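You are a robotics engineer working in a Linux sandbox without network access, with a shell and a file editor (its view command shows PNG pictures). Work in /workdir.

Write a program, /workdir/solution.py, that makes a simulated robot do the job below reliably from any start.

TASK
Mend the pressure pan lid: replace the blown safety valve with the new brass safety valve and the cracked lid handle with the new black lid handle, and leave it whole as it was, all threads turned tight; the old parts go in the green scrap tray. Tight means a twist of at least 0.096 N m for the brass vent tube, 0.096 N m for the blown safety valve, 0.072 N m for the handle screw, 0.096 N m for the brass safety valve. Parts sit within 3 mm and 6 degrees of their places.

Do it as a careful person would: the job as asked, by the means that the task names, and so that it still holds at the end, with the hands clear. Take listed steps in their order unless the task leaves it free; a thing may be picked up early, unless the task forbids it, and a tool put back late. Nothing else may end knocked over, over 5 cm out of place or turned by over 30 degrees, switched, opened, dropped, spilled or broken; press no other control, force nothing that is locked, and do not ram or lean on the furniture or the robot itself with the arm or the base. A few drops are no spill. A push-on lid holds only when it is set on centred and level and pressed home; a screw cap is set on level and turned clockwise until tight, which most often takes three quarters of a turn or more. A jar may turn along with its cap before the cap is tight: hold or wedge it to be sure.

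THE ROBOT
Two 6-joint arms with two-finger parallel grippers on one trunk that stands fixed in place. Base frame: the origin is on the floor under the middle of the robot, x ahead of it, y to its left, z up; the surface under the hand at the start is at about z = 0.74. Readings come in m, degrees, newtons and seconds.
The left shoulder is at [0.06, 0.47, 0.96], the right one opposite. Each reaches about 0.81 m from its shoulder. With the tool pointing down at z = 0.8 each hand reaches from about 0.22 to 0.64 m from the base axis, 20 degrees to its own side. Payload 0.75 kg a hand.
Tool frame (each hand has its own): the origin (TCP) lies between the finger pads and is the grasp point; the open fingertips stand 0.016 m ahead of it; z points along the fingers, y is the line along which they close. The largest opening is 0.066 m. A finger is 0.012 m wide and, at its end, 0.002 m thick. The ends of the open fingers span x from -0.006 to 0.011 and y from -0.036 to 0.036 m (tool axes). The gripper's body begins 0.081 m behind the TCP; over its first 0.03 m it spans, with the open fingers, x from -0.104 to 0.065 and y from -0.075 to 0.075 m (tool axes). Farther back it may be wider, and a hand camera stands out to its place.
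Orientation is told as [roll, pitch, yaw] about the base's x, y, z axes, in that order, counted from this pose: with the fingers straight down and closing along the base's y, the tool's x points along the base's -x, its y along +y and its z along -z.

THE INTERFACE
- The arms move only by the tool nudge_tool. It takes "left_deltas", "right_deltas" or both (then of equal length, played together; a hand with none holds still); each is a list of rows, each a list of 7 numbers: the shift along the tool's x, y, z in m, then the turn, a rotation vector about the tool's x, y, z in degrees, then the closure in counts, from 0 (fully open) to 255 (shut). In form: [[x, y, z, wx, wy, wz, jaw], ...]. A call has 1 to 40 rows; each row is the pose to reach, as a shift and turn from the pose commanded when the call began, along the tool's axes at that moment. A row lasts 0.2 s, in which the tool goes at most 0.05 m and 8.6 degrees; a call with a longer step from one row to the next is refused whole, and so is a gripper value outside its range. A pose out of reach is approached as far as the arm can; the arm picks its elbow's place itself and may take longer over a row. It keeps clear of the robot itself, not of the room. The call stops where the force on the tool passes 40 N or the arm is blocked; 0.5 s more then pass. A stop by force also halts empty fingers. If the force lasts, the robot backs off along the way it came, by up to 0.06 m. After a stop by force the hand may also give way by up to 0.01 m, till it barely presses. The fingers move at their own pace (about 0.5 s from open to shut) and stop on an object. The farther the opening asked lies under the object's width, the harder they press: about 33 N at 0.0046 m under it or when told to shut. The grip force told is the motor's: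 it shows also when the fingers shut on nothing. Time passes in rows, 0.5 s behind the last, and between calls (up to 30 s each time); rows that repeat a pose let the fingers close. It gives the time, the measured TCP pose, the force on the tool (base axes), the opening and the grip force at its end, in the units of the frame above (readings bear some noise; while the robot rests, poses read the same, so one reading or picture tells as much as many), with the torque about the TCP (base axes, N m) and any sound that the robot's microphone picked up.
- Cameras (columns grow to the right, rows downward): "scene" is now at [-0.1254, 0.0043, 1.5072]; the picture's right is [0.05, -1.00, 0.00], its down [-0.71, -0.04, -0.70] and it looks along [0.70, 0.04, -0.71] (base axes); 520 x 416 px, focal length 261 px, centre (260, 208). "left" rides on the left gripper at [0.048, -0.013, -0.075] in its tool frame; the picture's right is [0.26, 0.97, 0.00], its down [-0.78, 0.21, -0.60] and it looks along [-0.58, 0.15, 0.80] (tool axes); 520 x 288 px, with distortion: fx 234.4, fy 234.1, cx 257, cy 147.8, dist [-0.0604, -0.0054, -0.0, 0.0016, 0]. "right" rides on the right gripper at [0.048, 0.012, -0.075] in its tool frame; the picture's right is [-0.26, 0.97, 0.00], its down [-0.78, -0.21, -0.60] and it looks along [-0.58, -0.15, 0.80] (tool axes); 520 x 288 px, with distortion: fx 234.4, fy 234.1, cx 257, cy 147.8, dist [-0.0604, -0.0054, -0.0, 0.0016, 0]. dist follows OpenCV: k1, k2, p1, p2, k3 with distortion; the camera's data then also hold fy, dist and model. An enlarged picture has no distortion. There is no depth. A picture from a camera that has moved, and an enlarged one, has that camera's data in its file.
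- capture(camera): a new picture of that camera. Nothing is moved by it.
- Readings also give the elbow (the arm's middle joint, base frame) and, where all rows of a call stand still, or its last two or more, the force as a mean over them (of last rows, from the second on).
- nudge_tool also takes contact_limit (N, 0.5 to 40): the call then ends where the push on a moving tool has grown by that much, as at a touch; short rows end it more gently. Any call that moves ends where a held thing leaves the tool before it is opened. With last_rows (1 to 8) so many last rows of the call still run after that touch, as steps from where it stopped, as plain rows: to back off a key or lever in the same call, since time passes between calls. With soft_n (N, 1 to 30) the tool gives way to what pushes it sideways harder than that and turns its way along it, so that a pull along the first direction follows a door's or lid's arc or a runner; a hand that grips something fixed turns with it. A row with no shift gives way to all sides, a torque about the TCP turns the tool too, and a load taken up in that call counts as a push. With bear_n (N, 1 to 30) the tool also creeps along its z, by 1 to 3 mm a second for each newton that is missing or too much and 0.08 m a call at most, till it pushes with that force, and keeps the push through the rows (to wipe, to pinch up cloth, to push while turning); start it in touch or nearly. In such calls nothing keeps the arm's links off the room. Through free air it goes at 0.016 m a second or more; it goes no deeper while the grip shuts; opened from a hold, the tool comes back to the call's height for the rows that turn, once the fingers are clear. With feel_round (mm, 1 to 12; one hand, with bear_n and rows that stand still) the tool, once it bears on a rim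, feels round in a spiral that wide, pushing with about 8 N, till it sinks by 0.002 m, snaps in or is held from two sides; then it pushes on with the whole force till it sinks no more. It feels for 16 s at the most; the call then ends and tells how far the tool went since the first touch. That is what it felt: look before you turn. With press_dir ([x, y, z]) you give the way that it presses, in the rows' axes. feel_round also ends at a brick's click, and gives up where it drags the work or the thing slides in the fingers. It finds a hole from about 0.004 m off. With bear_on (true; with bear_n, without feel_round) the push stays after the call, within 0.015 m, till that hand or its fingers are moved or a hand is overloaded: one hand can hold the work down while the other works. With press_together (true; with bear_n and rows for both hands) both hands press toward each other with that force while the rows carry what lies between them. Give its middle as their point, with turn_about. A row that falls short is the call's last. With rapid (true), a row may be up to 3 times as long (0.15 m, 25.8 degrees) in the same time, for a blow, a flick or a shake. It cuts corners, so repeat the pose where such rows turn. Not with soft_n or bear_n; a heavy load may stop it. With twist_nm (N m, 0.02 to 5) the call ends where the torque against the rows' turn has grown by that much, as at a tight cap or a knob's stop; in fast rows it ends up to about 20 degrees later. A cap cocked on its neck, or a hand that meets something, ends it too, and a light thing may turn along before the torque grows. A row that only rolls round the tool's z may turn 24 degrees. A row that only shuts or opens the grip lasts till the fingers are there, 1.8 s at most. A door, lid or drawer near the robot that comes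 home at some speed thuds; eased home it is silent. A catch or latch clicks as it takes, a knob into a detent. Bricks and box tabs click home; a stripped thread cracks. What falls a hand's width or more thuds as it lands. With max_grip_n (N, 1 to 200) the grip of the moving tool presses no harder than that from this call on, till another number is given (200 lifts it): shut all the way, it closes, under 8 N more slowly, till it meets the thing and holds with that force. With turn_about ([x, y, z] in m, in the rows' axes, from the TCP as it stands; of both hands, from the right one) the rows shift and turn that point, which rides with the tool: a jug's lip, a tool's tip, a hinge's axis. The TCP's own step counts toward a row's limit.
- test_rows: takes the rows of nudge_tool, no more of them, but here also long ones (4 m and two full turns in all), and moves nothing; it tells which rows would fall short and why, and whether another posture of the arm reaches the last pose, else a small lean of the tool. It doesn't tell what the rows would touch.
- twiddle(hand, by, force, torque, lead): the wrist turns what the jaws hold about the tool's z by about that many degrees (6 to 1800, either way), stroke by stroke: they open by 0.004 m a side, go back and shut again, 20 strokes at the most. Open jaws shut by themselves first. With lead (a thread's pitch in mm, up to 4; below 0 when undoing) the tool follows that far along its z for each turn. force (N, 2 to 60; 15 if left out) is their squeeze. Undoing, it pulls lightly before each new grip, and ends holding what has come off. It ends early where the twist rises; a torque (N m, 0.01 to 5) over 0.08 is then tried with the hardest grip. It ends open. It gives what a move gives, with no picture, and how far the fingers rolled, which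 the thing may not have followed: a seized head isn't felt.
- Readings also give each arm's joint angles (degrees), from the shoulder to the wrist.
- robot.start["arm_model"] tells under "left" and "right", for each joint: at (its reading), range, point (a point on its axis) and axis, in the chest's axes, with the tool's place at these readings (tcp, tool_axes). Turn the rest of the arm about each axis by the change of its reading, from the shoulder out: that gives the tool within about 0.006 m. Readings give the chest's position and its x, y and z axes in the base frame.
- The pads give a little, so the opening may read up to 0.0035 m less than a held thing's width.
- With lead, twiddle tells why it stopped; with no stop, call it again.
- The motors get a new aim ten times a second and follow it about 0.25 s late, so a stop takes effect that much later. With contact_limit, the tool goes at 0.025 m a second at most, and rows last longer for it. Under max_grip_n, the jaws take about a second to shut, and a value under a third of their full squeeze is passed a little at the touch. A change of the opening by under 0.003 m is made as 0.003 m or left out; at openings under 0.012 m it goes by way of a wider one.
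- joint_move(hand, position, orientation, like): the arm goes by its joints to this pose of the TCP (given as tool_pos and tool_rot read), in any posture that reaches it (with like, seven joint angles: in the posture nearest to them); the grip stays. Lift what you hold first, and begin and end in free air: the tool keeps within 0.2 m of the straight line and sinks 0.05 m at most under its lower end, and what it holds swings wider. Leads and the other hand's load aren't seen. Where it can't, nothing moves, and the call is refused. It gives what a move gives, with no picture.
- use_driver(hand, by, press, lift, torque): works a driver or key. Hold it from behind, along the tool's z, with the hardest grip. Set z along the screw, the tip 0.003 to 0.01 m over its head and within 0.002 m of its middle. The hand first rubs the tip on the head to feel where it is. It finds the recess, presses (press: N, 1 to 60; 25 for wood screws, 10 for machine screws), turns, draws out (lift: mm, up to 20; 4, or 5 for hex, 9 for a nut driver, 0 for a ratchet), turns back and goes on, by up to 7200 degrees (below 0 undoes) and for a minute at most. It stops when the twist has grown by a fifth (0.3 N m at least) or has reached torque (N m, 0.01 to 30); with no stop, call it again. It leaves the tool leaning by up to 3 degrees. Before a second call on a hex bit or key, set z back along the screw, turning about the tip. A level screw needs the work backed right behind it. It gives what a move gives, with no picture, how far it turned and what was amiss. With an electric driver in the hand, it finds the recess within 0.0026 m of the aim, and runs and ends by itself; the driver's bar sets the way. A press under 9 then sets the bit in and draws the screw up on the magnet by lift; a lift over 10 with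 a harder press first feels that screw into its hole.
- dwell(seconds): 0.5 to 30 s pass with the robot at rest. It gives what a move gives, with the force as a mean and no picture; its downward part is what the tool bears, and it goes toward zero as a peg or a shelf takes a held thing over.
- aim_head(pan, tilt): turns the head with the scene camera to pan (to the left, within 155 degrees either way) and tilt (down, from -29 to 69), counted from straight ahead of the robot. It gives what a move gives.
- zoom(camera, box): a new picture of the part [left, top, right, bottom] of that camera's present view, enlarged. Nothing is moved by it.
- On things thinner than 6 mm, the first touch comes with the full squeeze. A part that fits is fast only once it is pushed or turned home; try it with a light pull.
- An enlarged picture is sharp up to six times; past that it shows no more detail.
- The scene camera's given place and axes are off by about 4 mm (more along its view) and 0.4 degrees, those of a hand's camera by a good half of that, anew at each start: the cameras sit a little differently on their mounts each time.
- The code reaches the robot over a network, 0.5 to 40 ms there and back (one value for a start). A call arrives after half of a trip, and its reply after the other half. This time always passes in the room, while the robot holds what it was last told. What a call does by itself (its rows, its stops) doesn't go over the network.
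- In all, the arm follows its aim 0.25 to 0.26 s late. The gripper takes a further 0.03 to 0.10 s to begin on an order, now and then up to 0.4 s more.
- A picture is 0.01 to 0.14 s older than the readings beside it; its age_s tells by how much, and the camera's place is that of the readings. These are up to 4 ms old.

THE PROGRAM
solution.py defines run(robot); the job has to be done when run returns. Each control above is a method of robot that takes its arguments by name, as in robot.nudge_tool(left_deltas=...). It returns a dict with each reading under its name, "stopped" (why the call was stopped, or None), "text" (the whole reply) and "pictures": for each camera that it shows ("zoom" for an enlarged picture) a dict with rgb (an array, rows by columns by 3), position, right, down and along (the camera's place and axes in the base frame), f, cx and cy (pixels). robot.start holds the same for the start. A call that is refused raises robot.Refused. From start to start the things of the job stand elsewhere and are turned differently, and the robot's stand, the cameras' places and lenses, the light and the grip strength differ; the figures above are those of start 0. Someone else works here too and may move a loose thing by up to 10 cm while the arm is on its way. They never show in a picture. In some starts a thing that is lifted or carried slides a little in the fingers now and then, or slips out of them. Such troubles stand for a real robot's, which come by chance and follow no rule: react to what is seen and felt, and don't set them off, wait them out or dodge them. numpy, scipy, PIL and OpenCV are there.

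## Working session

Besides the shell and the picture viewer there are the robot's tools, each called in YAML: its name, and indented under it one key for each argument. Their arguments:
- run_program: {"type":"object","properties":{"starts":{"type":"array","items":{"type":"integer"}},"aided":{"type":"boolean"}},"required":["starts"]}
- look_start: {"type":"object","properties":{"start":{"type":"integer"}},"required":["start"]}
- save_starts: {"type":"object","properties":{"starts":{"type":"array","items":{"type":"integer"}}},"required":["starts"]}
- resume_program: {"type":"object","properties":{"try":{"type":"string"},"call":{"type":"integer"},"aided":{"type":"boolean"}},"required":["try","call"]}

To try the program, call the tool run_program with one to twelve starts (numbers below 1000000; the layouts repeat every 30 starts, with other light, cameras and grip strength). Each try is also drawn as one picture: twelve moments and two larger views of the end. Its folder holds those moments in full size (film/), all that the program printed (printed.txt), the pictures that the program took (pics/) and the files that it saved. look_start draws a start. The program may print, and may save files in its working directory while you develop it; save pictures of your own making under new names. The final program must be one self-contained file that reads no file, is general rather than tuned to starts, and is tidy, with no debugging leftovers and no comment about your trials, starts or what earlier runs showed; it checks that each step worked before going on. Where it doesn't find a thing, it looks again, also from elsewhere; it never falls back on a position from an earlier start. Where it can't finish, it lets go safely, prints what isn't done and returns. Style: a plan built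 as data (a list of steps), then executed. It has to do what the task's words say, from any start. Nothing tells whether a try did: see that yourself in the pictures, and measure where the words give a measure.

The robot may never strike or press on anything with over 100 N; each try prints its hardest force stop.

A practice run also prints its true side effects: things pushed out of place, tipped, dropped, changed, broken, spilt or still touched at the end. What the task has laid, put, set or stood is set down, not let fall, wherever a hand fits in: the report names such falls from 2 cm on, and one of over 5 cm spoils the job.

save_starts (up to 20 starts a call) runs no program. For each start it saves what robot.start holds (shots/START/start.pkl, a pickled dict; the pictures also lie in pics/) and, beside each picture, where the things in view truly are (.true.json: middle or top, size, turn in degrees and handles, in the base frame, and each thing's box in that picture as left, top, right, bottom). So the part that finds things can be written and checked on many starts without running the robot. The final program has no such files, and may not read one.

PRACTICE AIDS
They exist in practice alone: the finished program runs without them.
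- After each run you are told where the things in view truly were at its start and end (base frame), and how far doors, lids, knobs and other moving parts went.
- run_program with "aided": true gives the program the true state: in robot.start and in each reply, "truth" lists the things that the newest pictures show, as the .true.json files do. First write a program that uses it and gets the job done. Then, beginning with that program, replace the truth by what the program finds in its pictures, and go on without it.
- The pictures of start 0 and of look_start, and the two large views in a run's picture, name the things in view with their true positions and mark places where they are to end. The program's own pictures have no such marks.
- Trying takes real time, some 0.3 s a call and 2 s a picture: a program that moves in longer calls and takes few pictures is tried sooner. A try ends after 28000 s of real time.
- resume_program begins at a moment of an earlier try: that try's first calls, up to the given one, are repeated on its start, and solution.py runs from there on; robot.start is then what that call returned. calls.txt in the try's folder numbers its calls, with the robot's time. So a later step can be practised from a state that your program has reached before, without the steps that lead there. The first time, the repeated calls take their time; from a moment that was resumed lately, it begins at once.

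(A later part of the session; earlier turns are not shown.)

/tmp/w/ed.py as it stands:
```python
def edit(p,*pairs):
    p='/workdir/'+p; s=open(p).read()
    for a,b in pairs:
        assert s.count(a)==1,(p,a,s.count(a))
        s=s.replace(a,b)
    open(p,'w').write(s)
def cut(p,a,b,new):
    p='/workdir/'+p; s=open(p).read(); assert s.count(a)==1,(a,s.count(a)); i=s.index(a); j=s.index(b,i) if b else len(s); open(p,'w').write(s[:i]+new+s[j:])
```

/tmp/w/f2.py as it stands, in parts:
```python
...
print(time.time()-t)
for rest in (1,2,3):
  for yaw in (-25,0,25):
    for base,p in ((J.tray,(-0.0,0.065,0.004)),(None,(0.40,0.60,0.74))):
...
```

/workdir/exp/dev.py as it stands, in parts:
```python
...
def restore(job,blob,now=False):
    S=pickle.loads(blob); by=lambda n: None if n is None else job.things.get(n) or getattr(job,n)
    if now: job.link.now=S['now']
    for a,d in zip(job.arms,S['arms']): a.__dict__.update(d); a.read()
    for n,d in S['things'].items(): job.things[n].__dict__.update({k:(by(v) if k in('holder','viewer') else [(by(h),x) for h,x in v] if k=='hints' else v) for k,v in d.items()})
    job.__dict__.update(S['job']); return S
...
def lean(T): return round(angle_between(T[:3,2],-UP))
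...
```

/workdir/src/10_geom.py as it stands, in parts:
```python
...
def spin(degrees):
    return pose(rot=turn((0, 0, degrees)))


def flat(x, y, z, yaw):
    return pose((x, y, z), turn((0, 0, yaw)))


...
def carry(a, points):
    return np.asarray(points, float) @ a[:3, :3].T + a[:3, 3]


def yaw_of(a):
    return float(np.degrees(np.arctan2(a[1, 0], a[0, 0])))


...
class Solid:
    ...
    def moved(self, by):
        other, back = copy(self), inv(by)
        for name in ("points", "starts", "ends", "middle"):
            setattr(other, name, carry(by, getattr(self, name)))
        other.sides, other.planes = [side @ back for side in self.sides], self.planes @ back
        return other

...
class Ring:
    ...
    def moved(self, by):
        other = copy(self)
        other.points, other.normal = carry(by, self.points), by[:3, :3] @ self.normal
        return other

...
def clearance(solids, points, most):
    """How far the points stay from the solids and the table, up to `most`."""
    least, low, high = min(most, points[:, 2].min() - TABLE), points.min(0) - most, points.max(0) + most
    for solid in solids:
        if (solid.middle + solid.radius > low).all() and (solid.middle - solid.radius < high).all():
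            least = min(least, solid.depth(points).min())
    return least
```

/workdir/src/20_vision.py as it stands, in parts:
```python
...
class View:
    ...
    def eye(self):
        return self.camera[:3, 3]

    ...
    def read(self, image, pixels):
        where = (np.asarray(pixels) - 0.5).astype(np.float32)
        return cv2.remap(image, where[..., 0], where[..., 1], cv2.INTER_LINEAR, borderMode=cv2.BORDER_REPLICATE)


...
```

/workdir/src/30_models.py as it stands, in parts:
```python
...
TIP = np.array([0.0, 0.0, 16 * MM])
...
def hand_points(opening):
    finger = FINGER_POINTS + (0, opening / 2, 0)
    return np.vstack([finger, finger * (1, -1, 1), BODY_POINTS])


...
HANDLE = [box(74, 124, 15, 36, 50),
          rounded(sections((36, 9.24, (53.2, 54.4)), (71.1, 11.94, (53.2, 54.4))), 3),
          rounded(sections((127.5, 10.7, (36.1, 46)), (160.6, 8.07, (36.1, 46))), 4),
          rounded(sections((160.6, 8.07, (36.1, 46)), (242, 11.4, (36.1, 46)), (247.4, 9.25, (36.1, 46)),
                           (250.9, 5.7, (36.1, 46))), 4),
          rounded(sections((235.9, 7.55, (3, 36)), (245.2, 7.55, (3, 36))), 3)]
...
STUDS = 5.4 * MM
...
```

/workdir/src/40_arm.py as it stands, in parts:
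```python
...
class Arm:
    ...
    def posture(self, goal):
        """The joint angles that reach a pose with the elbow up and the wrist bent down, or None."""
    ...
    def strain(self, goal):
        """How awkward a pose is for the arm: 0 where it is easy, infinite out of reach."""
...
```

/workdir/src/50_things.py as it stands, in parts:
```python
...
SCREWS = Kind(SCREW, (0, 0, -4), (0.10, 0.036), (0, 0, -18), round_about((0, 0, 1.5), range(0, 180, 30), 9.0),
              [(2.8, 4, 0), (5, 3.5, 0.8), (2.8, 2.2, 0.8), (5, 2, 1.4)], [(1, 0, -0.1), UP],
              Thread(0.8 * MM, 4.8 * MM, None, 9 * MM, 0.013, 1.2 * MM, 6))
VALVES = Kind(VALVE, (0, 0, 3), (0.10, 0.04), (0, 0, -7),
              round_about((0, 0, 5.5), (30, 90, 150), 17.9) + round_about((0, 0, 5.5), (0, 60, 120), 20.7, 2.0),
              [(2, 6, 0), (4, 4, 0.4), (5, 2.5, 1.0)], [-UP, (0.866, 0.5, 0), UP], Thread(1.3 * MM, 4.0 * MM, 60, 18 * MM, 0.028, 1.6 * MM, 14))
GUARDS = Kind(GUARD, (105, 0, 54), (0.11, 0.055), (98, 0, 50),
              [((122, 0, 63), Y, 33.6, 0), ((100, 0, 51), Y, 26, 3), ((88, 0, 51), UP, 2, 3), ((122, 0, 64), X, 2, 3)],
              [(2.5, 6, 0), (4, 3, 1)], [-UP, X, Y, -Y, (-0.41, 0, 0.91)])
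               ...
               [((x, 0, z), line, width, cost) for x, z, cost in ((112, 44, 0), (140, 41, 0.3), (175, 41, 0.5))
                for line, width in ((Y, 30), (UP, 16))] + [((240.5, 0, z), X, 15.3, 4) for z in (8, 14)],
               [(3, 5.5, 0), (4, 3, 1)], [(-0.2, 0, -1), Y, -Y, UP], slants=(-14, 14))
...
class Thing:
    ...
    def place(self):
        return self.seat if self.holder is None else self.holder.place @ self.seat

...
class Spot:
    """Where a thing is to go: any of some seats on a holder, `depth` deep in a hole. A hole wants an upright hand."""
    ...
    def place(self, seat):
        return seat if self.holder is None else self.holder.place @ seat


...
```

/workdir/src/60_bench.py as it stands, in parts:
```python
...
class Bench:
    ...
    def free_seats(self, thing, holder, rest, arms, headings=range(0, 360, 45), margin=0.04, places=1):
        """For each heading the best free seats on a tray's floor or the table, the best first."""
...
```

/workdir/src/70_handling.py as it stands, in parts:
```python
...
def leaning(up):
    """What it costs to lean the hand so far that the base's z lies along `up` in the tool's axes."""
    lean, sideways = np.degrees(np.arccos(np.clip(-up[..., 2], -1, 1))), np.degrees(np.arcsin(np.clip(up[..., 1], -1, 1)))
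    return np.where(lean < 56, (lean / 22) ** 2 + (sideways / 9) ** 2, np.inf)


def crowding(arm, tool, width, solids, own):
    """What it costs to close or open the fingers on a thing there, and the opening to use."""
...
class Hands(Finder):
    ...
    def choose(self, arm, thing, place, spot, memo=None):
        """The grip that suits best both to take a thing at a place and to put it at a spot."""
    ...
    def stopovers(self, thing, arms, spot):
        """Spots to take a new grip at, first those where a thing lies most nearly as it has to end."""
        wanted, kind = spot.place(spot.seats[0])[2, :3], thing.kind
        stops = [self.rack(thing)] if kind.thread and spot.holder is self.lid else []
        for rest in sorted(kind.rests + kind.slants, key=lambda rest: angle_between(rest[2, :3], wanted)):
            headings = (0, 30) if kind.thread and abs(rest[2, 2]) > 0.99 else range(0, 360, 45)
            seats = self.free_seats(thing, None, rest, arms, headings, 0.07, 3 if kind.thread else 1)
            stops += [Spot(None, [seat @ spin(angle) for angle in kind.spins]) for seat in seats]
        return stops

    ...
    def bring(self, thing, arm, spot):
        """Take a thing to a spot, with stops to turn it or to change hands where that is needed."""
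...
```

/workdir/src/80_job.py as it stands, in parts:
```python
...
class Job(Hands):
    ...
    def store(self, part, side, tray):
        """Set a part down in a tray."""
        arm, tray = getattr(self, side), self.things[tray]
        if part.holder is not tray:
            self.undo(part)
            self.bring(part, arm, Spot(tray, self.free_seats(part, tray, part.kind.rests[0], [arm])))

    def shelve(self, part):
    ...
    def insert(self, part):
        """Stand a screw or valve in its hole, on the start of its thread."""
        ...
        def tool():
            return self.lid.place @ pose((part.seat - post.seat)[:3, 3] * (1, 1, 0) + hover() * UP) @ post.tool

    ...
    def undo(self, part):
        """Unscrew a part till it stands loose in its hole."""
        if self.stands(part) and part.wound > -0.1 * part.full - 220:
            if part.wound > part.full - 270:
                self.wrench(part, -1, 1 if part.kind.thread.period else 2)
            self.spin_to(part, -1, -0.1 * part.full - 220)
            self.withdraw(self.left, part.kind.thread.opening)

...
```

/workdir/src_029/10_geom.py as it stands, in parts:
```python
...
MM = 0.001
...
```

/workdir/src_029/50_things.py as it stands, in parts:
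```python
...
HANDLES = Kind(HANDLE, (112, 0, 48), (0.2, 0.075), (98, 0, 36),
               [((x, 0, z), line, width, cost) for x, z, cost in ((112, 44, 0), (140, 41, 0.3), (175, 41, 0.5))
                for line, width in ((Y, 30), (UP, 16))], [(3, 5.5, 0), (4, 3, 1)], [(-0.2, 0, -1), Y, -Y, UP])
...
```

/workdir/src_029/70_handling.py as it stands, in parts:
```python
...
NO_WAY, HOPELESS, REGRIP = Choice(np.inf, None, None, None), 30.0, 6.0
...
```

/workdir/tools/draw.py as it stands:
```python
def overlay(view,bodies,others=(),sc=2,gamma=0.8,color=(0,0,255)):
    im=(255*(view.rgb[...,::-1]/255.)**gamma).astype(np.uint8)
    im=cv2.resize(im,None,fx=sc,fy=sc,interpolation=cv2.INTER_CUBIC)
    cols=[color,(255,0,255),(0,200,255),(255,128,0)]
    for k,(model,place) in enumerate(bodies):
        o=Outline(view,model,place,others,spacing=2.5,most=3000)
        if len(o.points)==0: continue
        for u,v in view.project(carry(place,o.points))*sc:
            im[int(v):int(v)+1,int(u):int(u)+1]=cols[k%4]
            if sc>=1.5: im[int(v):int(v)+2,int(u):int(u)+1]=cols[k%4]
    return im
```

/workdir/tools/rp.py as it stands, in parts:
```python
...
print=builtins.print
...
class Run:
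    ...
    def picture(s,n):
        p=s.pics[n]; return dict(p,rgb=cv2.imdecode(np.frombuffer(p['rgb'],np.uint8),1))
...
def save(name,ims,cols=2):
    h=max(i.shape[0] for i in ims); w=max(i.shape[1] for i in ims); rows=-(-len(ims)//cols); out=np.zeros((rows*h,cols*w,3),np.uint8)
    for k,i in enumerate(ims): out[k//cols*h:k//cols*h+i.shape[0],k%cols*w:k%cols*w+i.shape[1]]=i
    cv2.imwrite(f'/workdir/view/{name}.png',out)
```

```bash
cd /workdir && cat > /tmp/w/f3.py <<'EOF'
import sys; sys.path.insert(0,'/workdir/tools')
from rp import *
R=Run('029_start16'); J=R.job
restore(J,R.D['states']['t889'],True)
h=J.things['new handle']; spot=Spot(J.lid,[np.eye(4)],STUDS)
solids=J.solids(h); model=[p for p in HANDLE if p.blocks]
def table(place,solids):
    for g in HANDLES.grips:
        if g.width>0.0154 or g.width<0.015: continue
        T=place@g.tool; l=leaning(T[2,:3])
        if l<HOPELESS:
            own=clearance(moved(model,place),carry(T,hand_points(g.width+2.5*MM)),5*MM)
            if own<0.0002: continue
            print('  tip',carry(g.tool,TIP)*1e3,'z',g.tool[:3,2]*100,'x',g.tool[:3,0]*100,'lean',lean(T),'%.1f'%l,'own %.1f'%(own*1e3),'others %.1f'%(1e3*clearance(solids,carry(T,hand_points(g.width+2.5*MM)),9*MM)),'strain %.1f'%J.left.strain(T),J.left.posture(T),crowding(J.left,T,g.width,solids,moved(model,place)))
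print(h.place[:3,:3]*100); table(h.place,solids)
for s in (0,1):
  for yaw in (-45,0,45,90,180,-90):
    print('slant',s,yaw); table(flat(0.35,0.3,0.74,yaw)@HANDLES.slants[s],[]) if yaw==0 else None
EOF
timeout 550 python3 /tmp/w/f3.py | cut -c1-230
```

```text
[[ 91.5   5.7 -39.9]
 [-39.9  -0.  -91.7]
 [ -5.2  99.8   2.2]]
  tip [240.5   1.3  12.8] z [  0.  -60.9  79.3] x [  0.  -79.3 -60.9] lean 54 6.1 own 1.1 others -0.7 strain 1.3 [ -10.7   62.7   59.9   39.5   95.7 -133.1] (inf, None)
  tip [240.5  -1.8  14. ] z [  0.  -70.7  70.7] x [  0.  -70.7 -70.7] lean 46 4.6 own 1.1 others -0.2 strain 0.6 [  -9.    58.3   65.2   35.1   88.9 -132.6] (inf, None)
  tip [240.5   0.7  12.9] z [  0.  -70.7  70.7] x [  0.  -70.7 -70.7] lean 46 4.6 own 1.1 others 2.3 strain 0.6 [  -9.1   58.1   65.    35.    89.3 -132.5] (0.6206777470189404, 0.0293)
  tip [240.5  -2.5  13.7] z [  0.  -79.3  60.9] x [  0.  -60.9 -79.3] lean 39 3.2 own 1.1 others 3.9 strain 0.3 [  -7.1   54.1   69.8   30.5   82.6 -131.1] (0.30714430103494106, 0.0293)
  tip [240.5   0.1  13. ] z [  0.  -79.3  60.9] x [  0.  -60.9 -79.3] lean 39 3.2 own 1.1 others 6.4 strain 0.3 [  -7.1   53.9   69.7   30.4   82.9 -130.9] (0.31059655630990934, 0.0293)
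  tip [240.5  -3.3  13.3] z [  0.  -86.6  50. ] x [  0.  -50.  -86.6] lean 31 2.2 own 1.1 others 4.0 strain 0.3 [  -4.8   50.4   74.1   25.6   76.3 -128.6] (0.2645909310267877, 0.0293)
  tip [240.5  -0.6  13. ] z [  0.  -86.6  50. ] x [  0.  -50.  -86.6] lean 31 2.2 own 1.1 others 6.7 strain 0.3 [  -4.9   50.1   74.1   25.6   76.7 -128.5] (0.26406635349672114, 0.0293)
  tip [240.5  -3.9  12.9] z [  0.  -92.4  38.3] x [  0.  -38.3 -92.4] lean 24 1.3 own 1.1 others 4.3 strain 0.3 [  -2.4   47.1   78.1   20.3   70.4 -125.1] (0.25030554141412253, 0.0293)
  tip [240.5  -1.2  12.8] z [  0.  -92.4  38.3] x [  0.  -38.3 -92.4] lean 24 1.3 own 1.1 others 7.0 strain 0.2 [  -2.4   46.8   78.    20.3   70.7 -125. ] (0.2498124904414394, 0.0293)
  tip [240.5  -4.5  12.3] z [  0.  -96.6  25.9] x [  0.  -25.9 -96.6] lean 17 0.7 own 1.1 others 4.7 strain 0.2 [   0.4   44.3   81.6   14.3   64.8 -120.4] (0.2319236476598857, 0.0293)
  tip [240.5  -1.9  12.6] z [  0.  -96.6  25.9] x [  0.  -25.9 -96.6] lean 17 0.7 own 1.1 others 7.4 strain 0.2 [   0.4   44.    81.6   14.3   65.1 -120.3] (0.23145909815132334, 0.0293)
  tip [240.5  -5.1  11.7] z [  0.  -99.1  13.1] x [  0.  -13.1 -99.1] lean 9 0.3 own 1.1 others 5.2 strain 0.2 [   3.3   42.1   84.8    7.4   59.9 -114.4] (0.20952745492165864, 0.0293)
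  tip [240.5  -2.5  12.4] z [  0.  -99.1  13.1] x [  0.  -13.1 -99.1] lean 9 0.3 own 1.1 others 7.9 strain 0.2 [   3.4   41.8   84.8    7.4   60.2 -114.3] (0.20909814448544664, 0.0293)
  tip [240.5  -5.5  11. ] z [   0. -100.    0.] x [   0.   -0. -100.] lean 3 0.1 own 1.2 others 5.9 strain 0.2 [   6.4   40.5   87.5   -0.6   55.8 -107.1] (0.18364413260159285, 0.0293)
  tip [240.5  -3.   12. ] z [   0. -100.    0.] x [   0.   -0. -100.] lean 3 0.1 own 1.1 others 8.4 strain 0.2 [   6.5   40.2   87.5   -0.6   56.1 -107. ] (0.18326509312944608, 0.0293)
  tip [240.5  -5.8  10.3] z [  0.  -99.1 -13.1] x [  0.   13.1 -99.1] lean 7 0.2 own 1.4 others 5.4 strain 0.2 [  9.6  39.6  89.8  -9.5  52.9 -98.6] (0.15550348323517968, 0.0293)
  tip [240.5  -3.5  11.6] z [  0.  -99.1 -13.1] x [  0.   13.1 -99.1] lean 7 0.2 own 1.1 others 7.8 strain 0.2 [  9.7  39.2  89.8  -9.5  53.2 -98.5] (0.1551929161912071, 0.0293)
  tip [240.5  -6.1   9.5] z [  0.  -96.6 -25.9] x [  0.   25.9 -96.6] lean 14 0.5 own 1.5 others 5.0 strain 0.1 [ 12.8  39.3  91.6 -19.2  51.4 -89.1] (0.12707882481519603, 0.0293)
  tip [240.5  -3.9  11.1] z [  0.  -96.6 -25.9] x [  0.   25.9 -96.6] lean 14 0.5 own 1.1 others 7.1 strain 0.1 [ 13.   39.   91.7 -19.1  51.7 -89. ] (0.126848882428562, 0.0293)
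  tip [240.5  -6.2   8.7] z [  0.  -92.4 -38.3] x [  0.   38.3 -92.4] lean 21 1.1 own 1.6 others 4.6 strain 0.1 [ 16.   39.7  93.  -29.   51.4 -79.3] (0.1006565982979382, 0.0293)
  tip [240.5  -4.3  10.5] z [  0.  -92.4 -38.3] x [  0.   38.3 -92.4] lean 21 1.1 own 1.1 others 6.6 strain 0.1 [ 16.3  39.4  93.  -28.9  51.7 -79.3] (0.10050514246750088, 0.0293)
  tip [240.5  -6.3   7.8] z [  0.  -86.6 -50. ] x [  0.   50.  -86.6] lean 29 1.8 own 0.7 others 4.3 strain 0.1 [ 19.1  40.8  93.8 -38.5  53.  -69.8] (0.07804689968984088, 0.0293)
  tip [240.5  -2.5   2.3] z [  0.  -79.3 -60.9] x [  0.  -60.9  79.3] lean 36 2.8 own 0.7 others 3.9 strain 0.2 [ 21.4  42.1  94.  -46.9  55.8 117.9] (0.22247683844781516, 0.0293)
  tip [240.5   0.1   3. ] z [  0.  -79.3 -60.9] x [  0.  -60.9  79.3] lean 36 2.8 own 1.1 others 6.5 strain 0.2 [ 21.5  41.8  94.1 -46.7  56.1 117.7] (0.22162161230378266, 0.0293)
  tip [240.5  -3.3   2.7] z [  0.  -86.6 -50. ] x [  0.  -50.   86.6] lean 29 1.8 own 1.1 others 4.1 strain 0.2 [ 18.4  40.5  93.6 -38.3  53.  109.3] (0.19103879819540145, 0.0293)
  tip [240.5  -0.6   3. ] z [  0.  -86.6 -50. ] x [  0.  -50.   86.6] lean 29 1.8 own 1.1 others 6.8 strain 0.2 [ 18.5  40.2  93.6 -38.1  53.3 109. ] (0.19024860370197474, 0.0293)
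  tip [240.5  -3.9   3.1] z [  0.  -92.4 -38.3] x [  0.  -38.3  92.4] lean 21 1.1 own 1.1 others 4.4 strain 0.2 [ 15.3  39.6  92.7 -28.9  51.6  99.8] (0.15929744829064338, 0.0293)
  tip [240.5  -1.2   3.2] z [  0.  -92.4 -38.3] x [  0.  -38.3  92.4] lean 21 1.1 own 1.1 others 7.1 strain 0.2 [ 15.3  39.3  92.6 -28.7  51.9  99.6] (0.15862283311601505, 0.0293)
  tip [240.5  -4.5   3.7] z [  0.  -96.6 -25.9] x [  0.  -25.9  96.6] lean 14 0.5 own 1.1 others 4.9 strain 0.1 [ 12.1  39.3  91.2 -19.   51.6  90. ] (0.12961458565435008, 0.0293)
  tip [240.5  -1.9   3.4] z [  0.  -96.6 -25.9] x [  0.  -25.9  96.6] lean 14 0.5 own 1.1 others 7.6 strain 0.1 [ 12.1  39.   91.1 -18.9  52.   89.8] (0.12908799814474686, 0.0293)
  tip [240.5  -5.1   4.3] z [  0.  -99.1 -13.1] x [  0.  -13.1  99.1] lean 7 0.2 own 1.1 others 5.5 strain 0.1 [ 8.9 39.7 89.3 -9.4 53.2 80.6] (0.10397006174783995, 0.0293)
  tip [240.5  -2.5   3.6] z [  0.  -99.1 -13.1] x [  0.  -13.1  99.1] lean 7 0.2 own 1.1 others 8.0 strain 0.1 [ 8.8 39.5 89.2 -9.4 53.6 80.5] (0.10359339257972895, 0.0293)
  tip [240.5  -5.5   5. ] z [   0. -100.   -0.] x [  0.  -0. 100.] lean 3 0.1 own 1.1 others 5.8 strain 0.1 [ 5.7 40.8 86.9 -0.5 56.2 72.2] (0.08330841006591239, 0.0293)
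  tip [240.5  -3.    4. ] z [   0. -100.   -0.] x [  0.  -0. 100.] lean 3 0.1 own 1.1 others 8.3 strain 0.1 [ 5.6 40.6 86.7 -0.5 56.5 72.1] (0.08306034960050968, 0.0293)
  tip [240.5  -5.8   5.7] z [  0.  -99.1  13.1] x [ 0.  13.1 99.1] lean 9 0.3 own 1.1 others 5.3 strain 0.1 [ 2.6 42.6 84.1  7.4 60.2 65. ] (0.06752066726735674, 0.0293)
  tip [240.5  -3.5   4.4] z [  0.  -99.1  13.1] x [ 0.  13.1 99.1] lean 9 0.3 own 1.1 others 7.6 strain 0.1 [ 2.5 42.4 83.9  7.3 60.6 64.9] (0.06737200901677069, 0.0293)
  tip [240.5  -6.1   6.5] z [  0.  -96.6  25.9] x [ 0.  25.9 96.6] lean 17 0.7 own 1.1 others 4.8 strain 0.1 [-0.2 44.9 80.8 14.2 65.2 59.1] (0.05588975236439323, 0.0293)
  tip [240.5  -3.9   4.9] z [  0.  -96.6  25.9] x [ 0.  25.9 96.6] lean 17 0.7 own 1.1 others 6.9 strain 0.1 [-0.4 44.8 80.6 14.1 65.6 59.1] (0.05581505357327499, 0.0293)
  tip [240.5  -6.2   7.3] z [  0.  -92.4  38.3] x [ 0.  38.3 92.4] lean 24 1.3 own 1.1 others 4.5 strain 0.0 [-2.9 47.8 77.2 20.2 70.7 54.5] (0.04755004467420404, 0.0293)
  tip [240.5  -4.3   5.5] z [  0.  -92.4  38.3] x [ 0.  38.3 92.4] lean 24 1.3 own 1.1 others 6.4 strain 0.0 [-3.1 47.7 76.9 20.1 71.2 54.5] (0.04753208782363345, 0.0293)
  tip [240.5  -6.3   8.2] z [  0.  -86.6  50. ] x [ 0.  50.  86.6] lean 31 2.2 own 1.1 others 4.3 strain 0.0 [-5.3 51.2 73.2 25.5 76.7 51.1] (0.04174470295152995, 0.0293)
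  tip [240.5  -4.6   6. ] z [  0.  -86.6  50. ] x [ 0.  50.  86.6] lean 31 2.2 own 1.1 others 5.9 strain 0.0 [-5.5 51.2 72.8 25.4 77.1 51.1] (0.0417746947523022, 0.0293)
  tip [240.5  -6.2   9. ] z [  0.  -79.3  60.9] x [ 0.  60.9 79.3] lean 39 3.2 own 1.1 others -0.1 strain 0.1 [-7.5 55.  68.8 30.3 82.9 48.7] (inf, None)
  tip [240.5  -4.8   6.7] z [  0.  -79.3  60.9] x [ 0.  60.9 79.3] lean 39 3.2 own 1.1 others 1.3 strain 0.1 [-7.7 55.1 68.3 30.2 83.4 48.7] (np.float64(0.22075412992015847), 0.0293)
  tip [240.5   1.3  18.8] z [  0.  -60.9  79.3] x [  0.  -79.3 -60.9] lean 54 6.1 own 1.1 others -2.2 strain 1.1 [ -10.2   62.    61.4   39.8   94.8 -133.2] (inf, None)
  tip [240.5  -1.8  20. ] z [  0.  -70.7  70.7] x [  0.  -70.7 -70.7] lean 46 4.6 own 1.1 others -0.0 strain 0.5 [  -8.4   57.6   66.5   35.4   88.1 -132.6] (inf, None)
  tip [240.5   0.7  18.9] z [  0.  -70.7  70.7] x [  0.  -70.7 -70.7] lean 46 4.6 own 1.1 others 2.4 strain 0.5 [  -8.5   57.4   66.3   35.3   88.4 -132.5] (0.5036727344847954, 0.0293)
  tip [240.5  -2.5  19.7] z [  0.  -79.3  60.9] x [  0.  -60.9 -79.3] lean 39 3.2 own 1.1 others 4.0 strain 0.3 [  -6.5   53.5   71.    30.8   81.8 -131. ] (0.2813212554237502, 0.0293)
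  tip [240.5   0.1  19. ] z [  0.  -79.3  60.9] x [  0.  -60.9 -79.3] lean 39 3.2 own 1.1 others 6.6 strain 0.3 [  -6.6   53.3   70.9   30.7   82.1 -130.9] (0.28258183341872994, 0.0293)
  tip [240.5  -3.3  19.3] z [  0.  -86.6  50. ] x [  0.  -50.  -86.6] lean 31 2.2 own 1.1 others 4.2 strain 0.3 [  -4.3   49.9   75.2   25.9   75.7 -128.4] (0.2637448203381439, 0.0293)
  tip [240.5  -0.6  19. ] z [  0.  -86.6  50. ] x [  0.  -50.  -86.6] lean 31 2.2 own 1.1 others 6.8 strain 0.3 [  -4.3   49.6   75.1   25.9   76.  -128.3] (0.263213213861992, 0.0293)
  tip [240.5  -3.9  18.9] z [  0.  -92.4  38.3] x [  0.  -38.3 -92.4] lean 24 1.3 own 1.1 others 4.4 strain 0.2 [  -1.7   46.6   79.    20.6   69.8 -124.8] (0.2490034171584646, 0.0293)
  tip [240.5  -1.2  18.8] z [  0.  -92.4  38.3] x [  0.  -38.3 -92.4] lean 24 1.3 own 1.1 others 7.1 strain 0.2 [  -1.7   46.3   78.9   20.5   70.1 -124.6] (0.24850286602616994, 0.0293)
  tip [240.5  -4.5  18.3] z [  0.  -96.6  25.9] x [  0.  -25.9 -96.6] lean 17 0.7 own 1.1 others 4.9 strain 0.2 [   1.    43.9   82.4   14.5   64.3 -120. ] (0.2302104354522345, 0.0293)
  tip [240.5  -1.9  18.6] z [  0.  -96.6  25.9] x [  0.  -25.9 -96.6] lean 17 0.7 own 1.1 others 7.5 strain 0.2 [   1.    43.6   82.4   14.4   64.6 -119.8] (0.2297394297232484, 0.0293)
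  tip [240.5  -5.1  17.7] z [  0.  -99.1  13.1] x [  0.  -13.1 -99.1] lean 9 0.3 own 1.1 others 5.4 strain 0.2 [   4.    41.8   85.4    7.5   59.5 -113.9] (0.2074780328250407, 0.0293)
  tip [240.5  -2.5  18.4] z [  0.  -99.1  13.1] x [  0.  -13.1 -99.1] lean 9 0.3 own 1.1 others 8.0 strain 0.2 [   4.    41.4   85.4    7.5   59.8 -113.8] (0.20704465858647952, 0.0293)
  tip [240.5  -5.5  17. ] z [   0. -100.    0.] x [   0.   -0. -100.] lean 3 0.1 own 1.1 others 6.0 strain 0.2 [   7.1   40.2   88.    -0.5   55.6 -106.5] (0.18138578883623407, 0.0293)
  tip [240.5  -3.   18. ] z [   0. -100.    0.] x [   0.   -0. -100.] lean 3 0.1 own 1.1 others 8.5 strain 0.2 [   7.2   39.9   88.1   -0.5   55.9 -106.4] (0.1810060275098434, 0.0293)
  tip [240.5  -5.8  16.3] z [  0.  -99.1 -13.1] x [  0.   13.1 -99.1] lean 7 0.2 own 1.1 others 5.6 strain 0.2 [ 10.3  39.3  90.2  -9.5  52.8 -97.9] (0.15322284682753154, 0.0293)
  tip [240.5  -3.5  17.6] z [  0.  -99.1 -13.1] x [  0.   13.1 -99.1] lean 7 0.2 own 1.1 others 7.9 strain 0.2 [ 10.5  39.   90.3  -9.5  53.1 -97.8] (0.15291500399051883, 0.0293)
  tip [240.5  -6.1  15.5] z [  0.  -96.6 -25.9] x [  0.   25.9 -96.6] lean 14 0.5 own 1.1 others 5.1 strain 0.1 [ 13.6  39.1  91.9 -19.2  51.5 -88.4] (0.12499050461428236, 0.0293)
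  tip [240.5  -3.9  17.1] z [  0.  -96.6 -25.9] x [  0.   25.9 -96.6] lean 14 0.5 own 1.1 others 7.3 strain 0.1 [ 13.7  38.8  92.  -19.1  51.7 -88.3] (0.12476576946902072, 0.0293)
  tip [240.5  -0.6   9. ] z [  0.  -86.6 -50. ] x [  0.  -50.   86.6] lean 29 1.8 own 1.1 others 6.9 strain 0.2 [ 19.2  40.1  93.8 -38.   53.6 109.6] (0.1923082378435902, 0.0293)
  tip [240.5  -3.9   9.1] z [  0.  -92.4 -38.3] x [  0.  -38.3  92.4] lean 21 1.1 own 1.1 others 4.6 strain 0.2 [ 16.1  39.4  92.9 -28.8  51.7 100.5] (0.1615055818019413, 0.0293)
  tip [240.5  -1.2   9.2] z [  0.  -92.4 -38.3] x [  0.  -38.3  92.4] lean 21 1.1 own 1.1 others 7.3 strain 0.2 [ 16.1  39.1  92.9 -28.7  52.  100.3] (0.1608273911631407, 0.0293)
  tip [240.5  -4.5   9.7] z [  0.  -96.6 -25.9] x [  0.  -25.9  96.6] lean 14 0.5 own 1.1 others 5.0 strain 0.1 [ 12.8  39.1  91.6 -19.   51.6  90.7] (0.1317491221573485, 0.0293)
  tip [240.5  -1.9   9.4] z [  0.  -96.6 -25.9] x [  0.  -25.9  96.6] lean 14 0.5 own 1.1 others 7.7 strain 0.1 [ 12.8  38.8  91.5 -18.9  52.   90.6] (0.13121744580116493, 0.0293)
  tip [240.5  -5.1  10.3] z [  0.  -99.1 -13.1] x [  0.  -13.1  99.1] lean 7 0.2 own 1.1 others 5.6 strain 0.1 [ 9.6 39.5 89.7 -9.4 53.1 81.3] (0.10584513616119064, 0.0293)
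  tip [240.5  -2.5   9.6] z [  0.  -99.1 -13.1] x [  0.  -13.1  99.1] lean 7 0.2 own 1.1 others 8.2 strain 0.1 [ 9.5 39.2 89.6 -9.4 53.4 81.2] (0.10546351244271178, 0.0293)
  tip [240.5  -5.5  11. ] z [   0. -100.   -0.] x [  0.  -0. 100.] lean 3 0.1 own 1.1 others 5.9 strain 0.1 [ 6.4 40.5 87.4 -0.5 55.9 72.8] (0.08482837925694145, 0.0293)
  tip [240.5  -3.   10. ] z [   0. -100.   -0.] x [  0.  -0. 100.] lean 3 0.1 own 1.1 others 8.4 strain 0.1 [ 6.3 40.3 87.3 -0.5 56.3 72.7] (0.08457662820622967, 0.0293)
  tip [240.5  -5.8  11.7] z [  0.  -99.1  13.1] x [ 0.  13.1 99.1] lean 9 0.3 own 1.1 others 5.4 strain 0.1 [ 3.3 42.2 84.7  7.5 59.8 65.5] (0.06867603869007163, 0.0293)
  tip [240.5  -3.5  10.4] z [  0.  -99.1  13.1] x [ 0.  13.1 99.1] lean 9 0.3 own 1.1 others 7.7 strain 0.1 [ 3.2 42.  84.5  7.4 60.2 65.4] (0.06852510320524345, 0.0293)
  tip [240.5  -6.1  12.5] z [  0.  -96.6  25.9] x [ 0.  25.9 96.6] lean 17 0.7 own 1.1 others 5.0 strain 0.1 [ 0.4 44.5 81.6 14.4 64.7 59.5] (0.05671889343246697, 0.0293)
  tip [240.5  -3.9  10.9] z [  0.  -96.6  25.9] x [ 0.  25.9 96.6] lean 17 0.7 own 1.1 others 7.1 strain 0.1 [ 0.2 44.4 81.4 14.3 65.1 59.5] (0.056642829302927064, 0.0293)
  tip [240.5  -6.2  13.3] z [  0.  -92.4  38.3] x [ 0.  38.3 92.4] lean 24 1.3 own 1.1 others 4.6 strain 0.0 [-2.3 47.3 78.1 20.4 70.1 54.8] (0.04810347007431073, 0.0293)
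  tip [240.5  -4.3  11.5] z [  0.  -92.4  38.3] x [ 0.  38.3 92.4] lean 24 1.3 own 1.1 others 6.5 strain 0.0 [-2.5 47.3 77.8 20.3 70.5 54.8] (0.048084318453492446, 0.0293)
  tip [240.5  -6.3  14.2] z [  0.  -86.6  50. ] x [ 0.  50.  86.6] lean 31 2.2 own 1.1 others 4.4 strain 0.0 [-4.8 50.7 74.2 25.8 76.  51.3] (0.04206497354279994, 0.0293)
  tip [240.5  -4.6  12. ] z [  0.  -86.6  50. ] x [ 0.  50.  86.6] lean 31 2.2 own 1.1 others 6.0 strain 0.0 [-5.  50.7 73.9 25.7 76.4 51.3] (0.042093110811224355, 0.0293)
  tip [240.5  -6.2  15. ] z [  0.  -79.3  60.9] x [ 0.  60.9 79.3] lean 39 3.2 own 1.1 others 1.5 strain 0.1 [-6.9 54.4 70.  30.6 82.2 48.7] (np.float64(0.6637321572759074), 0.0293)
  tip [240.5  -4.8  12.7] z [  0.  -79.3  60.9] x [ 0.  60.9 79.3] lean 39 3.2 own 1.1 others 1.7 strain 0.1 [-7.1 54.5 69.6 30.5 82.6 48.8] (np.float64(0.13981939020565942), 0.0293)
slant 0 -45
slant 0 0
  tip [240.5   6.3   7.8] z [  0.   86.6 -50. ] x [  0.  -50.  -86.6] lean 47 6.4 own 0.7 others 2.8 strain 1.8 [ 41.4  50.5  83.5 -39.7  79.5 159. ] (np.float64(1.791267233604557), 0.0293)
slant 0 45
slant 0 90
slant 0 180
slant 0 -90
slant 1 -45
slant 1 0
  tip [240.5  -6.3   7.8] z [  0.  -86.6 -50. ] x [  0.   50.  -86.6] lean 47 6.4 own 0.7 others 2.8 strain 4.4 [   3.5   37.   115.7   74.8   48.  -158.7] (np.float64(4.435649737977623), 0.0293)
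slant 1 45
slant 1 90
slant 1 180
slant 1 -90
```

```bash
cd /workdir && cat > /tmp/w/f3.py <<'EOF'
import sys; sys.path.insert(0,'/workdir/tools')
from rp import *
R=Run('029_start16'); J=R.job
restore(J,R.D['states']['t889'],True)
h=J.things['new handle']; spot=Spot(J.lid,[np.eye(4)],STUDS)
print(J.edges*1e3,[ (b.name,b.place[:2,3]*1e3,round(yaw_of(b.place))) for b in J.bases])
for s in (0,1):
    g=[g for g in HANDLES.grips if 0.015<g.width<0.0154 and np.allclose(carry(g.tool,TIP)*1e3,(240.5,6.3*(1-2*s),7.8),atol=0.2) and g.tool[2,2]<-0.45 and g.tool[2,2]>-0.55][0]
    for seat in J.free_seats(h,None,HANDLES.slants[s],[J.left],range(0,360,45),0.07,3):
        T=seat@g.tool; q=J.left.posture(T)
        print(s,carry(seat,HANDLES.middle)[:2]*1e3,round(yaw_of(seat)),'%.1f'%J.left.strain(T),None if q is None else q.round(),'%.1f'%crowding(J.left,T,g.width,J.solids(h),moved(HANDLE[:5],seat))[0],'on %.1f'%J.choose(J.left,h,seat,spot).cost)
EOF
timeout 550 python3 /tmp/w/f3.py | cut -c1-200
```

```text
[[ 1000.      0.   -649.2]
 [    0.  -1000.   -373.3]
 [-1000.     -8.7   239.2]
 [   -8.7  1000.   -660.5]] [('lid', array([447. , 177.2]), -116), ('repair tray', array([432. , 459.5]), -2), ('scrap tray', array([ 477.9, -186.7]), -4)]
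0 [305. 150.] 93 0.4 [  32.   48.   90.   16.   88. -147.] inf on 3.4
0 [290. 195.] -87 inf None inf on 3.3
0 [305.  60.] -87 inf None inf on 3.3
0 [395. -15.] 3 inf None inf on 3.3
0 [395. -15.] -177 8.5 [  53.   43.  101.   90.   32. -109.] 8.6 on inf
0 [365.  15.] 138 0.2 [  40.   48.   90.   49.   68. -117.] inf on 6.8
0 [365.  15.] -42 inf None inf on 3.6
0 [590. 195.] -87 1.9 [ 43.  55.  73. -69.  27. 107.] inf on inf
0 [425. 300.] 3 1.1 [ 36.  60.  62. -41.  86. 148.] inf on 3.8
0 [395. 315.] -177 2.3 [   1.   30.  139.   72.   50. -148.] inf on 3.5
0 [290.  15.] 93 0.6 [  45.   59.   65.   25.   97. -133.] inf on 6.7
0 [500. 615.] -177 0.3 [ -39.   48.   89.   29.   83. -135.] 0.3 on 3.4
0 [590. 210.] 93 inf None inf on 5.4
0 [530.  30.] 48 inf None inf on 12.5
0 [485. 600.] 3 0.4 [  2.  53.  78. -58.  60. 137.] inf on 3.3
0 [515.  30.] -132 inf None inf on inf
1 [305.  45.] -93 inf None inf on 3.3
1 [305. 195.] -93 1.6 [  42.   57.   69.   33.   89. -158.] inf on 4.7
1 [395. -15.] -3 0.7 [  40.   58.   68.   62.   34. -107.] inf on 10.1
1 [305.  60.] 87 inf None inf on 4.1
1 [395. -15.] 177 inf None inf on 5.9
1 [305. 210.] 87 21.3 [  63.   28.  149. -107.   46.  160.] 21.4 on 3.4
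1 [365.  30.] -48 inf None inf on 3.3
1 [365.  15.] 132 inf None inf on 5.7
1 [395. 315.] -3 1.7 [   1.   41.  105.   68.   51. -151.] inf on 3.3
1 [515.  30.] 42 inf None inf on inf
1 [485. 600.] 177 0.5 [  3.  36. 119. -60.  57. 134.] inf on 3.4
1 [485. 300.] 177 0.3 [ 43.  49.  87. -28.  85. 138.] inf on 3.4
1 [590. 165.] 87 9.5 [ 31.  45.  96. -91.  28. 103.] inf on inf
1 [590. 195.] -93 inf None inf on 3.4
1 [500. 600.] -3 inf None inf on 3.5
1 [500.  15.] -138 inf None inf on 8.9
1 [365. -30.] 42 inf None inf on inf
1 [365. 255.] -138 inf None inf on 3.9
```

```bash
cd /workdir && cat > /tmp/w/e1.py <<'EOF'
exec(open('/tmp/w/ed.py').read())
edit('src/50_things.py',
("[((240.5, 0, z), X, 15.3, 4) for z in (8, 14)]","[((240.5, 0, 8), X, 15.3, 3)]"))
edit('src/70_handling.py',
("headings, 0.07, 3 if kind.thread else 1)","headings, 0.07, 3)"))
edit('src/80_job.py',
("""        \"\"\"Set a part down in a tray.\"\"\"
        arm, tray = getattr(self, side), self.things[tray]
        if part.holder is not tray:
            self.undo(part)
            self.bring(part, arm, Spot(tray, self.free_seats(part, tray, part.kind.rests[0], [arm])))
""","""        \"\"\"Set a part down in a tray, the same way up as it is.\"\"\"
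        arm, tray, kind = getattr(self, side), self.things[tray], part.kind
        if part.holder is not tray:
            self.undo(part)
            rests = [rest for rest in kind.rests if abs(rest[2, 2] - part.place[2, 2]) < 0.55]
            seats = [seat for rest in rests for seat in self.free_seats(part, tray, rest, [arm])]
            self.bring(part, arm, Spot(tray, [seat @ spin(angle) for seat in seats for angle in kind.spins]))
"""))
EOF
python3 /tmp/w/e1.py; sed -i 's/for rest in (1,2,3):/for rest in (1,2):/; s/for yaw in (-25,0,25):/for yaw in (0,):/' /tmp/w/f2.py; (timeout 550 python3 /tmp/w/f2.py | cut -c1-250 > /tmp/w/f2.txt &) ; grep -nE "DROP|SEARCH|identify|FOUND|>>>" runs/029_start2/log.txt | cut -c1-260 | head -40; python3 -c "
import sys; sys.path.insert(0,'/workdir/tools')
from rp import *
for k in (SCREWS,VALVES,GUARDS,HANDLES): print([round(r[2,2],2) for r in k.rests])"
```

```text
16:#27 SEARCH new valve [([266.0, 320.0, 749.0], 0)]
29:#44  identify new valve [264.5 313.5 751.5] True [71. 60. 53. 53. 83. 83. 83. 83. 83. 83. 83. 83. 83. 85. 80. 81. 36. 64. 58. 80. 85. 84.] [265.5 322.9 749.5] t0 None TRUE 266 320 749 y134 t0
30:#44 FOUND new valve None
404:#461 DROP TEST guard
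410:#468 >>> Setback in 'lay the guard in the repair tray': the guard has slipped out of the fingers
412:#469 SEARCH guard [([495.0, 390.0, 755.0], 0)]
424:#484  identify guard [464.8 483.2 767. ] False [94. 96. 96. 46. 41. 47. 44. 46. 39. 44. 54. 50. 47. 55. 48. 52. 54.]
427:#487  identify guard [521.3 502.6 767. ] False [85. 85. 85. 42. 42. 41. 44. 40.  0. 24. 43. 46. 41. 43. 43.  0. 57.]
430:#490  identify guard [489.5 504.3 767. ] False [80. 80. 81. 49. 24. 49. 28. 25. 23. 48. 51. 23. 50. 27. 54. 54. 50.]
437:#498  identify guard [452.  463.8 767. ] True [33. 80. 79. 79. 63. 60. 61. 61. 62. 61. 53. 49. 53. 63. 63. 65. 64. 64. 64. 62. 63. 62.] [460.1 474.9 776.9] t90 repair tray TRUE 495 390 755 y-123 t0
438:#498 FOUND guard repair tray
747:#867 >>> Setback in 'put the guard on': the guard is not where it was
751:#870 SEARCH guard [([495.0, 390.0, 755.0], 0)]
769:#892  identify guard [490.8 381.3 755. ] True [44. 90. 90. 91. 50. 88. 87. 41. 60. 58. 44. 59. 58. 10. 34. 34. 38. 61. 58. 31. 34. 30.] [474.  356.2 738.1] t89 repair tray TRUE 495 390 755 y-123 t0
770:#892 FOUND guard repair tray
775:#895 >>> Setback in 'put the guard on': no hand finds a way to take the guard there
783:#901 >>> Setback in 'put the guard on': no hand finds a way to take the guard there
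791:#907 >>> Setback in 'put the guard on': no hand finds a way to take the guard there
799:#913 >>> Setback in 'put the guard on': no hand finds a way to take the guard there
807:#919 >>> Setback in 'put the guard on': no hand finds a way to take the guard there
809:#921 >>> left: ['put the guard on'] real 2152
[np.float64(0.11), np.float64(-1.0)]
[np.float64(1.0), np.float64(-0.0), np.float64(-1.0)]
[np.float64(1.0), np.float64(0.0), np.float64(0.0), np.float64(0.0), np.float64(-0.91)]
[np.float64(0.98), np.float64(-0.0), np.float64(-0.0), np.float64(-1.0)]
```

```bash
cd /workdir && sed -n '404,438p;747,770p' runs/029_start2/log.txt | grep -vE "travel|bear|plumb|grip" | cut -c1-200; cat > /tmp/w/h1.py <<'EOF'
import sys; sys.path.insert(0,'/workdir/tools')
from rp import *
R=Run('029_start2')
ks=[k for k in sorted(R.pics) if 493<=k<=498 or 885<=k<=892]
print(ks)
ims=[]
for k in ks:
    im=R.picture(k)['rgb'][...,::-1].copy(); cv2.putText(im,str(k),(5,20),0,0.6,(0,255,255),2); ims.append(im)
save('h1',ims,3)
EOF
python3 /tmp/w/h1.py
```

```text
#461 DROP TEST guard
#463  PUT left guard repair tray [160. -10. -46.] 180 cost 0.4 lean 2 open 48 q [10. 35. 98.  0. 47. 11.]
#468   sight l repair tray 1.00 n265 w0 [-2.7  0.1 -1.5 -0.1  0.5 -0. ] offs [ 0.7  0.3 -0.7 -3.   0.9  0.8] at 452 412 y-2.7 TRUE 451 408 760 y-93 t0 0.3s
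#468 >>> Setback in 'lay the guard in the repair tray': the guard has slipped out of the fingers
#469 SEARCH guard [([495.0, 390.0, 755.0], 0)]
#479   guesses 474 [529.1 433.8] 0.84@452,463 0.82@492,495 0.82@549,491
#479   guesses 475 [306.1 433.8] 0.79@330,404 0.75@384,401 0.64@262,420
#479   guesses 476 [529.1 210.8] 0.84@558,294 0.72@493,314 0.64@426,267
#479   guesses 477 [529.1 656.8] 0.98@462,767 0.96@484,760 0.76@465,736
#479   guesses 478 [306.1 210.8] 0.74@365,311 0.72@393,301 0.63@412,269
#479   guesses 479 [306.1 656.8] 0.76@194,554 0.68@247,575 0.68@233,554
#481   guesses 481 [529.1 433.8] 1.09@464,483 0.92@521,502 0.86@489,504
#483   sight l repair tray 0.96 n257 w0 [-0.4 -0.3 -0.2  0.1  0.1 -0.1] offs [ 0.6  0.2 -0.7 -2.9  0.9  0.7] at 452 412 y-2.7 TRUE 451 408 760 y-93 t0 0.3s
#484  identify guard [464.8 483.2 767. ] False [94. 96. 96. 46. 41. 47. 44. 46. 39. 44. 54. 50. 47. 55. 48. 52. 54.]
#486   sight l repair tray 0.85 n165 w0 [-0.5  1.1  0.8  0.1 -0.   0.1] offs [ 0.6  0.3 -0.7 -2.8  0.9  0.7] at 452 412 y-2.7 TRUE 451 408 760 y-93 t0 0.1s
#487  identify guard [521.3 502.6 767. ] False [85. 85. 85. 42. 42. 41. 44. 40.  0. 24. 43. 46. 41. 43. 43.  0. 57.]
#489   sight l repair tray 0.81 n163 w0 [-0.6 -0.2  0.1  0.   0.1  0.1] offs [ 0.6  0.3 -0.8 -2.8  0.8  0.6] at 452 412 y-2.6 TRUE 451 408 760 y-93 t0 0.1s
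#490  identify guard [489.5 504.3 767. ] False [80. 80. 81. 49. 24. 49. 28. 25. 23. 48. 51. 23. 50. 27. 54. 54. 50.]
#492   guesses 492 [306.1 433.8] 0.84@331,531 0.81@384,509 0.79@358,532
#494   sight l repair tray 0.78 n359 w0 [ 1.7 -0.6 -0.3  0.  -0.  -0.3] offs [ 0.5  0.2 -0.6 -2.7  0.8  0.6] at 452 412 y-2.8 TRUE 451 408 760 y-93 t0 0.2s
#497   sight l repair tray 0.80 n408 w0 [-0.4  0.1  0.3  0.  -0.1  0.1] offs [ 0.5  0.3 -0.7 -2.7  0.9  0.6] at 452 412 y-2.8 TRUE 451 408 760 y-93 t0 0.3s
#498  identify guard [452.  463.8 767. ] True [33. 80. 79. 79. 63. 60. 61. 61. 62. 61. 53. 49. 53. 63. 63. 65. 64. 64. 64. 62. 63. 62.] [460.1 474.9 776.9] t90 repair tray TRUE 495 390 755 y-123 t0
#498 FOUND guard repair tray
#867 >>> Setback in 'put the guard on': the guard is not where it was
#870 SEARCH guard [([495.0, 390.0, 755.0], 0)]
#873   sight l repair tray 0.95 n285 w0 [ 0.1 -0.1 -0.1 -0.  -0.   0.1] offs [ 0.5  0.2 -0.4 -2.8  0.5  1. ] at 452 412 y-2.4 TRUE 451 408 760 y-93 t0 0.1s
#873   refit l guard 0.08 n491 w1 moved [ 0. -0. -0. -0.  0. -0.] on repair tray [108.    7.6  37. ] y-177 t90 TRUE 495 390 755 y-123 t0
#886   guesses 878 [455.1 468.4] 1.11@490,381 0.76@389,459 0.74@415,399
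#886   guesses 879 [455.1 691.4] 1.03@493,770 1.00@458,796 0.99@467,770
#886   guesses 880 [678.1 468.4] 0.52@748,578 0.52@788,578 0.52@564,578
#886   guesses 881 [232.1 468.4] 0.83@226,564 0.77@138,490 0.65@148,438
#886   guesses 882 [455.1 245.4] 0.91@557,293 0.76@381,341 0.75@460,341
#886   guesses 883 [232.1 245.4] 0.87@336,302 0.61@311,273 0.56@340,271
#886   guesses 884 [232.1 691.4] 0.68@124,780 0.65@135,676 0.64@192,596
#886   guesses 885 [678.1 245.4] 0.82@713,310 0.75@739,315 0.64@558,297
#886   guesses 886 [678.1 691.4] 0.55@648,619 0.51@674,617 0.49@773,790
#888   sight l repair tray 1.00 n141 w0 [-0.5 -1.  -0.1 -0.   0.1  0.1] offs [ 0.5  0.1 -0.4 -2.9  0.5  1. ] at 452 412 y-2.3 TRUE 451 408 760 y-93 t0 0.1s
#891   sight l repair tray 0.91 n366 w0 [ 0.3  0.6 -0.1 -0.1 -0.1 -0.1] offs [ 0.6  0.2 -0.5 -3.   0.6  1.2] at 452 412 y-2.4 TRUE 451 408 760 y-93 t0 0.2s
#892  identify guard [490.8 381.3 755. ] True [44. 90. 90. 91. 50. 88. 87. 41. 60. 58. 44. 59. 58. 10. 34. 34. 38. 61. 58. 31. 34. 30.] [474.  356.2 738.1] t89 repair tray TRUE 495 390 755 y-123 t0
#892 FOUND guard repair tray
[494, 495, 497, 498, 885, 886, 888, 889, 891, 892]
```

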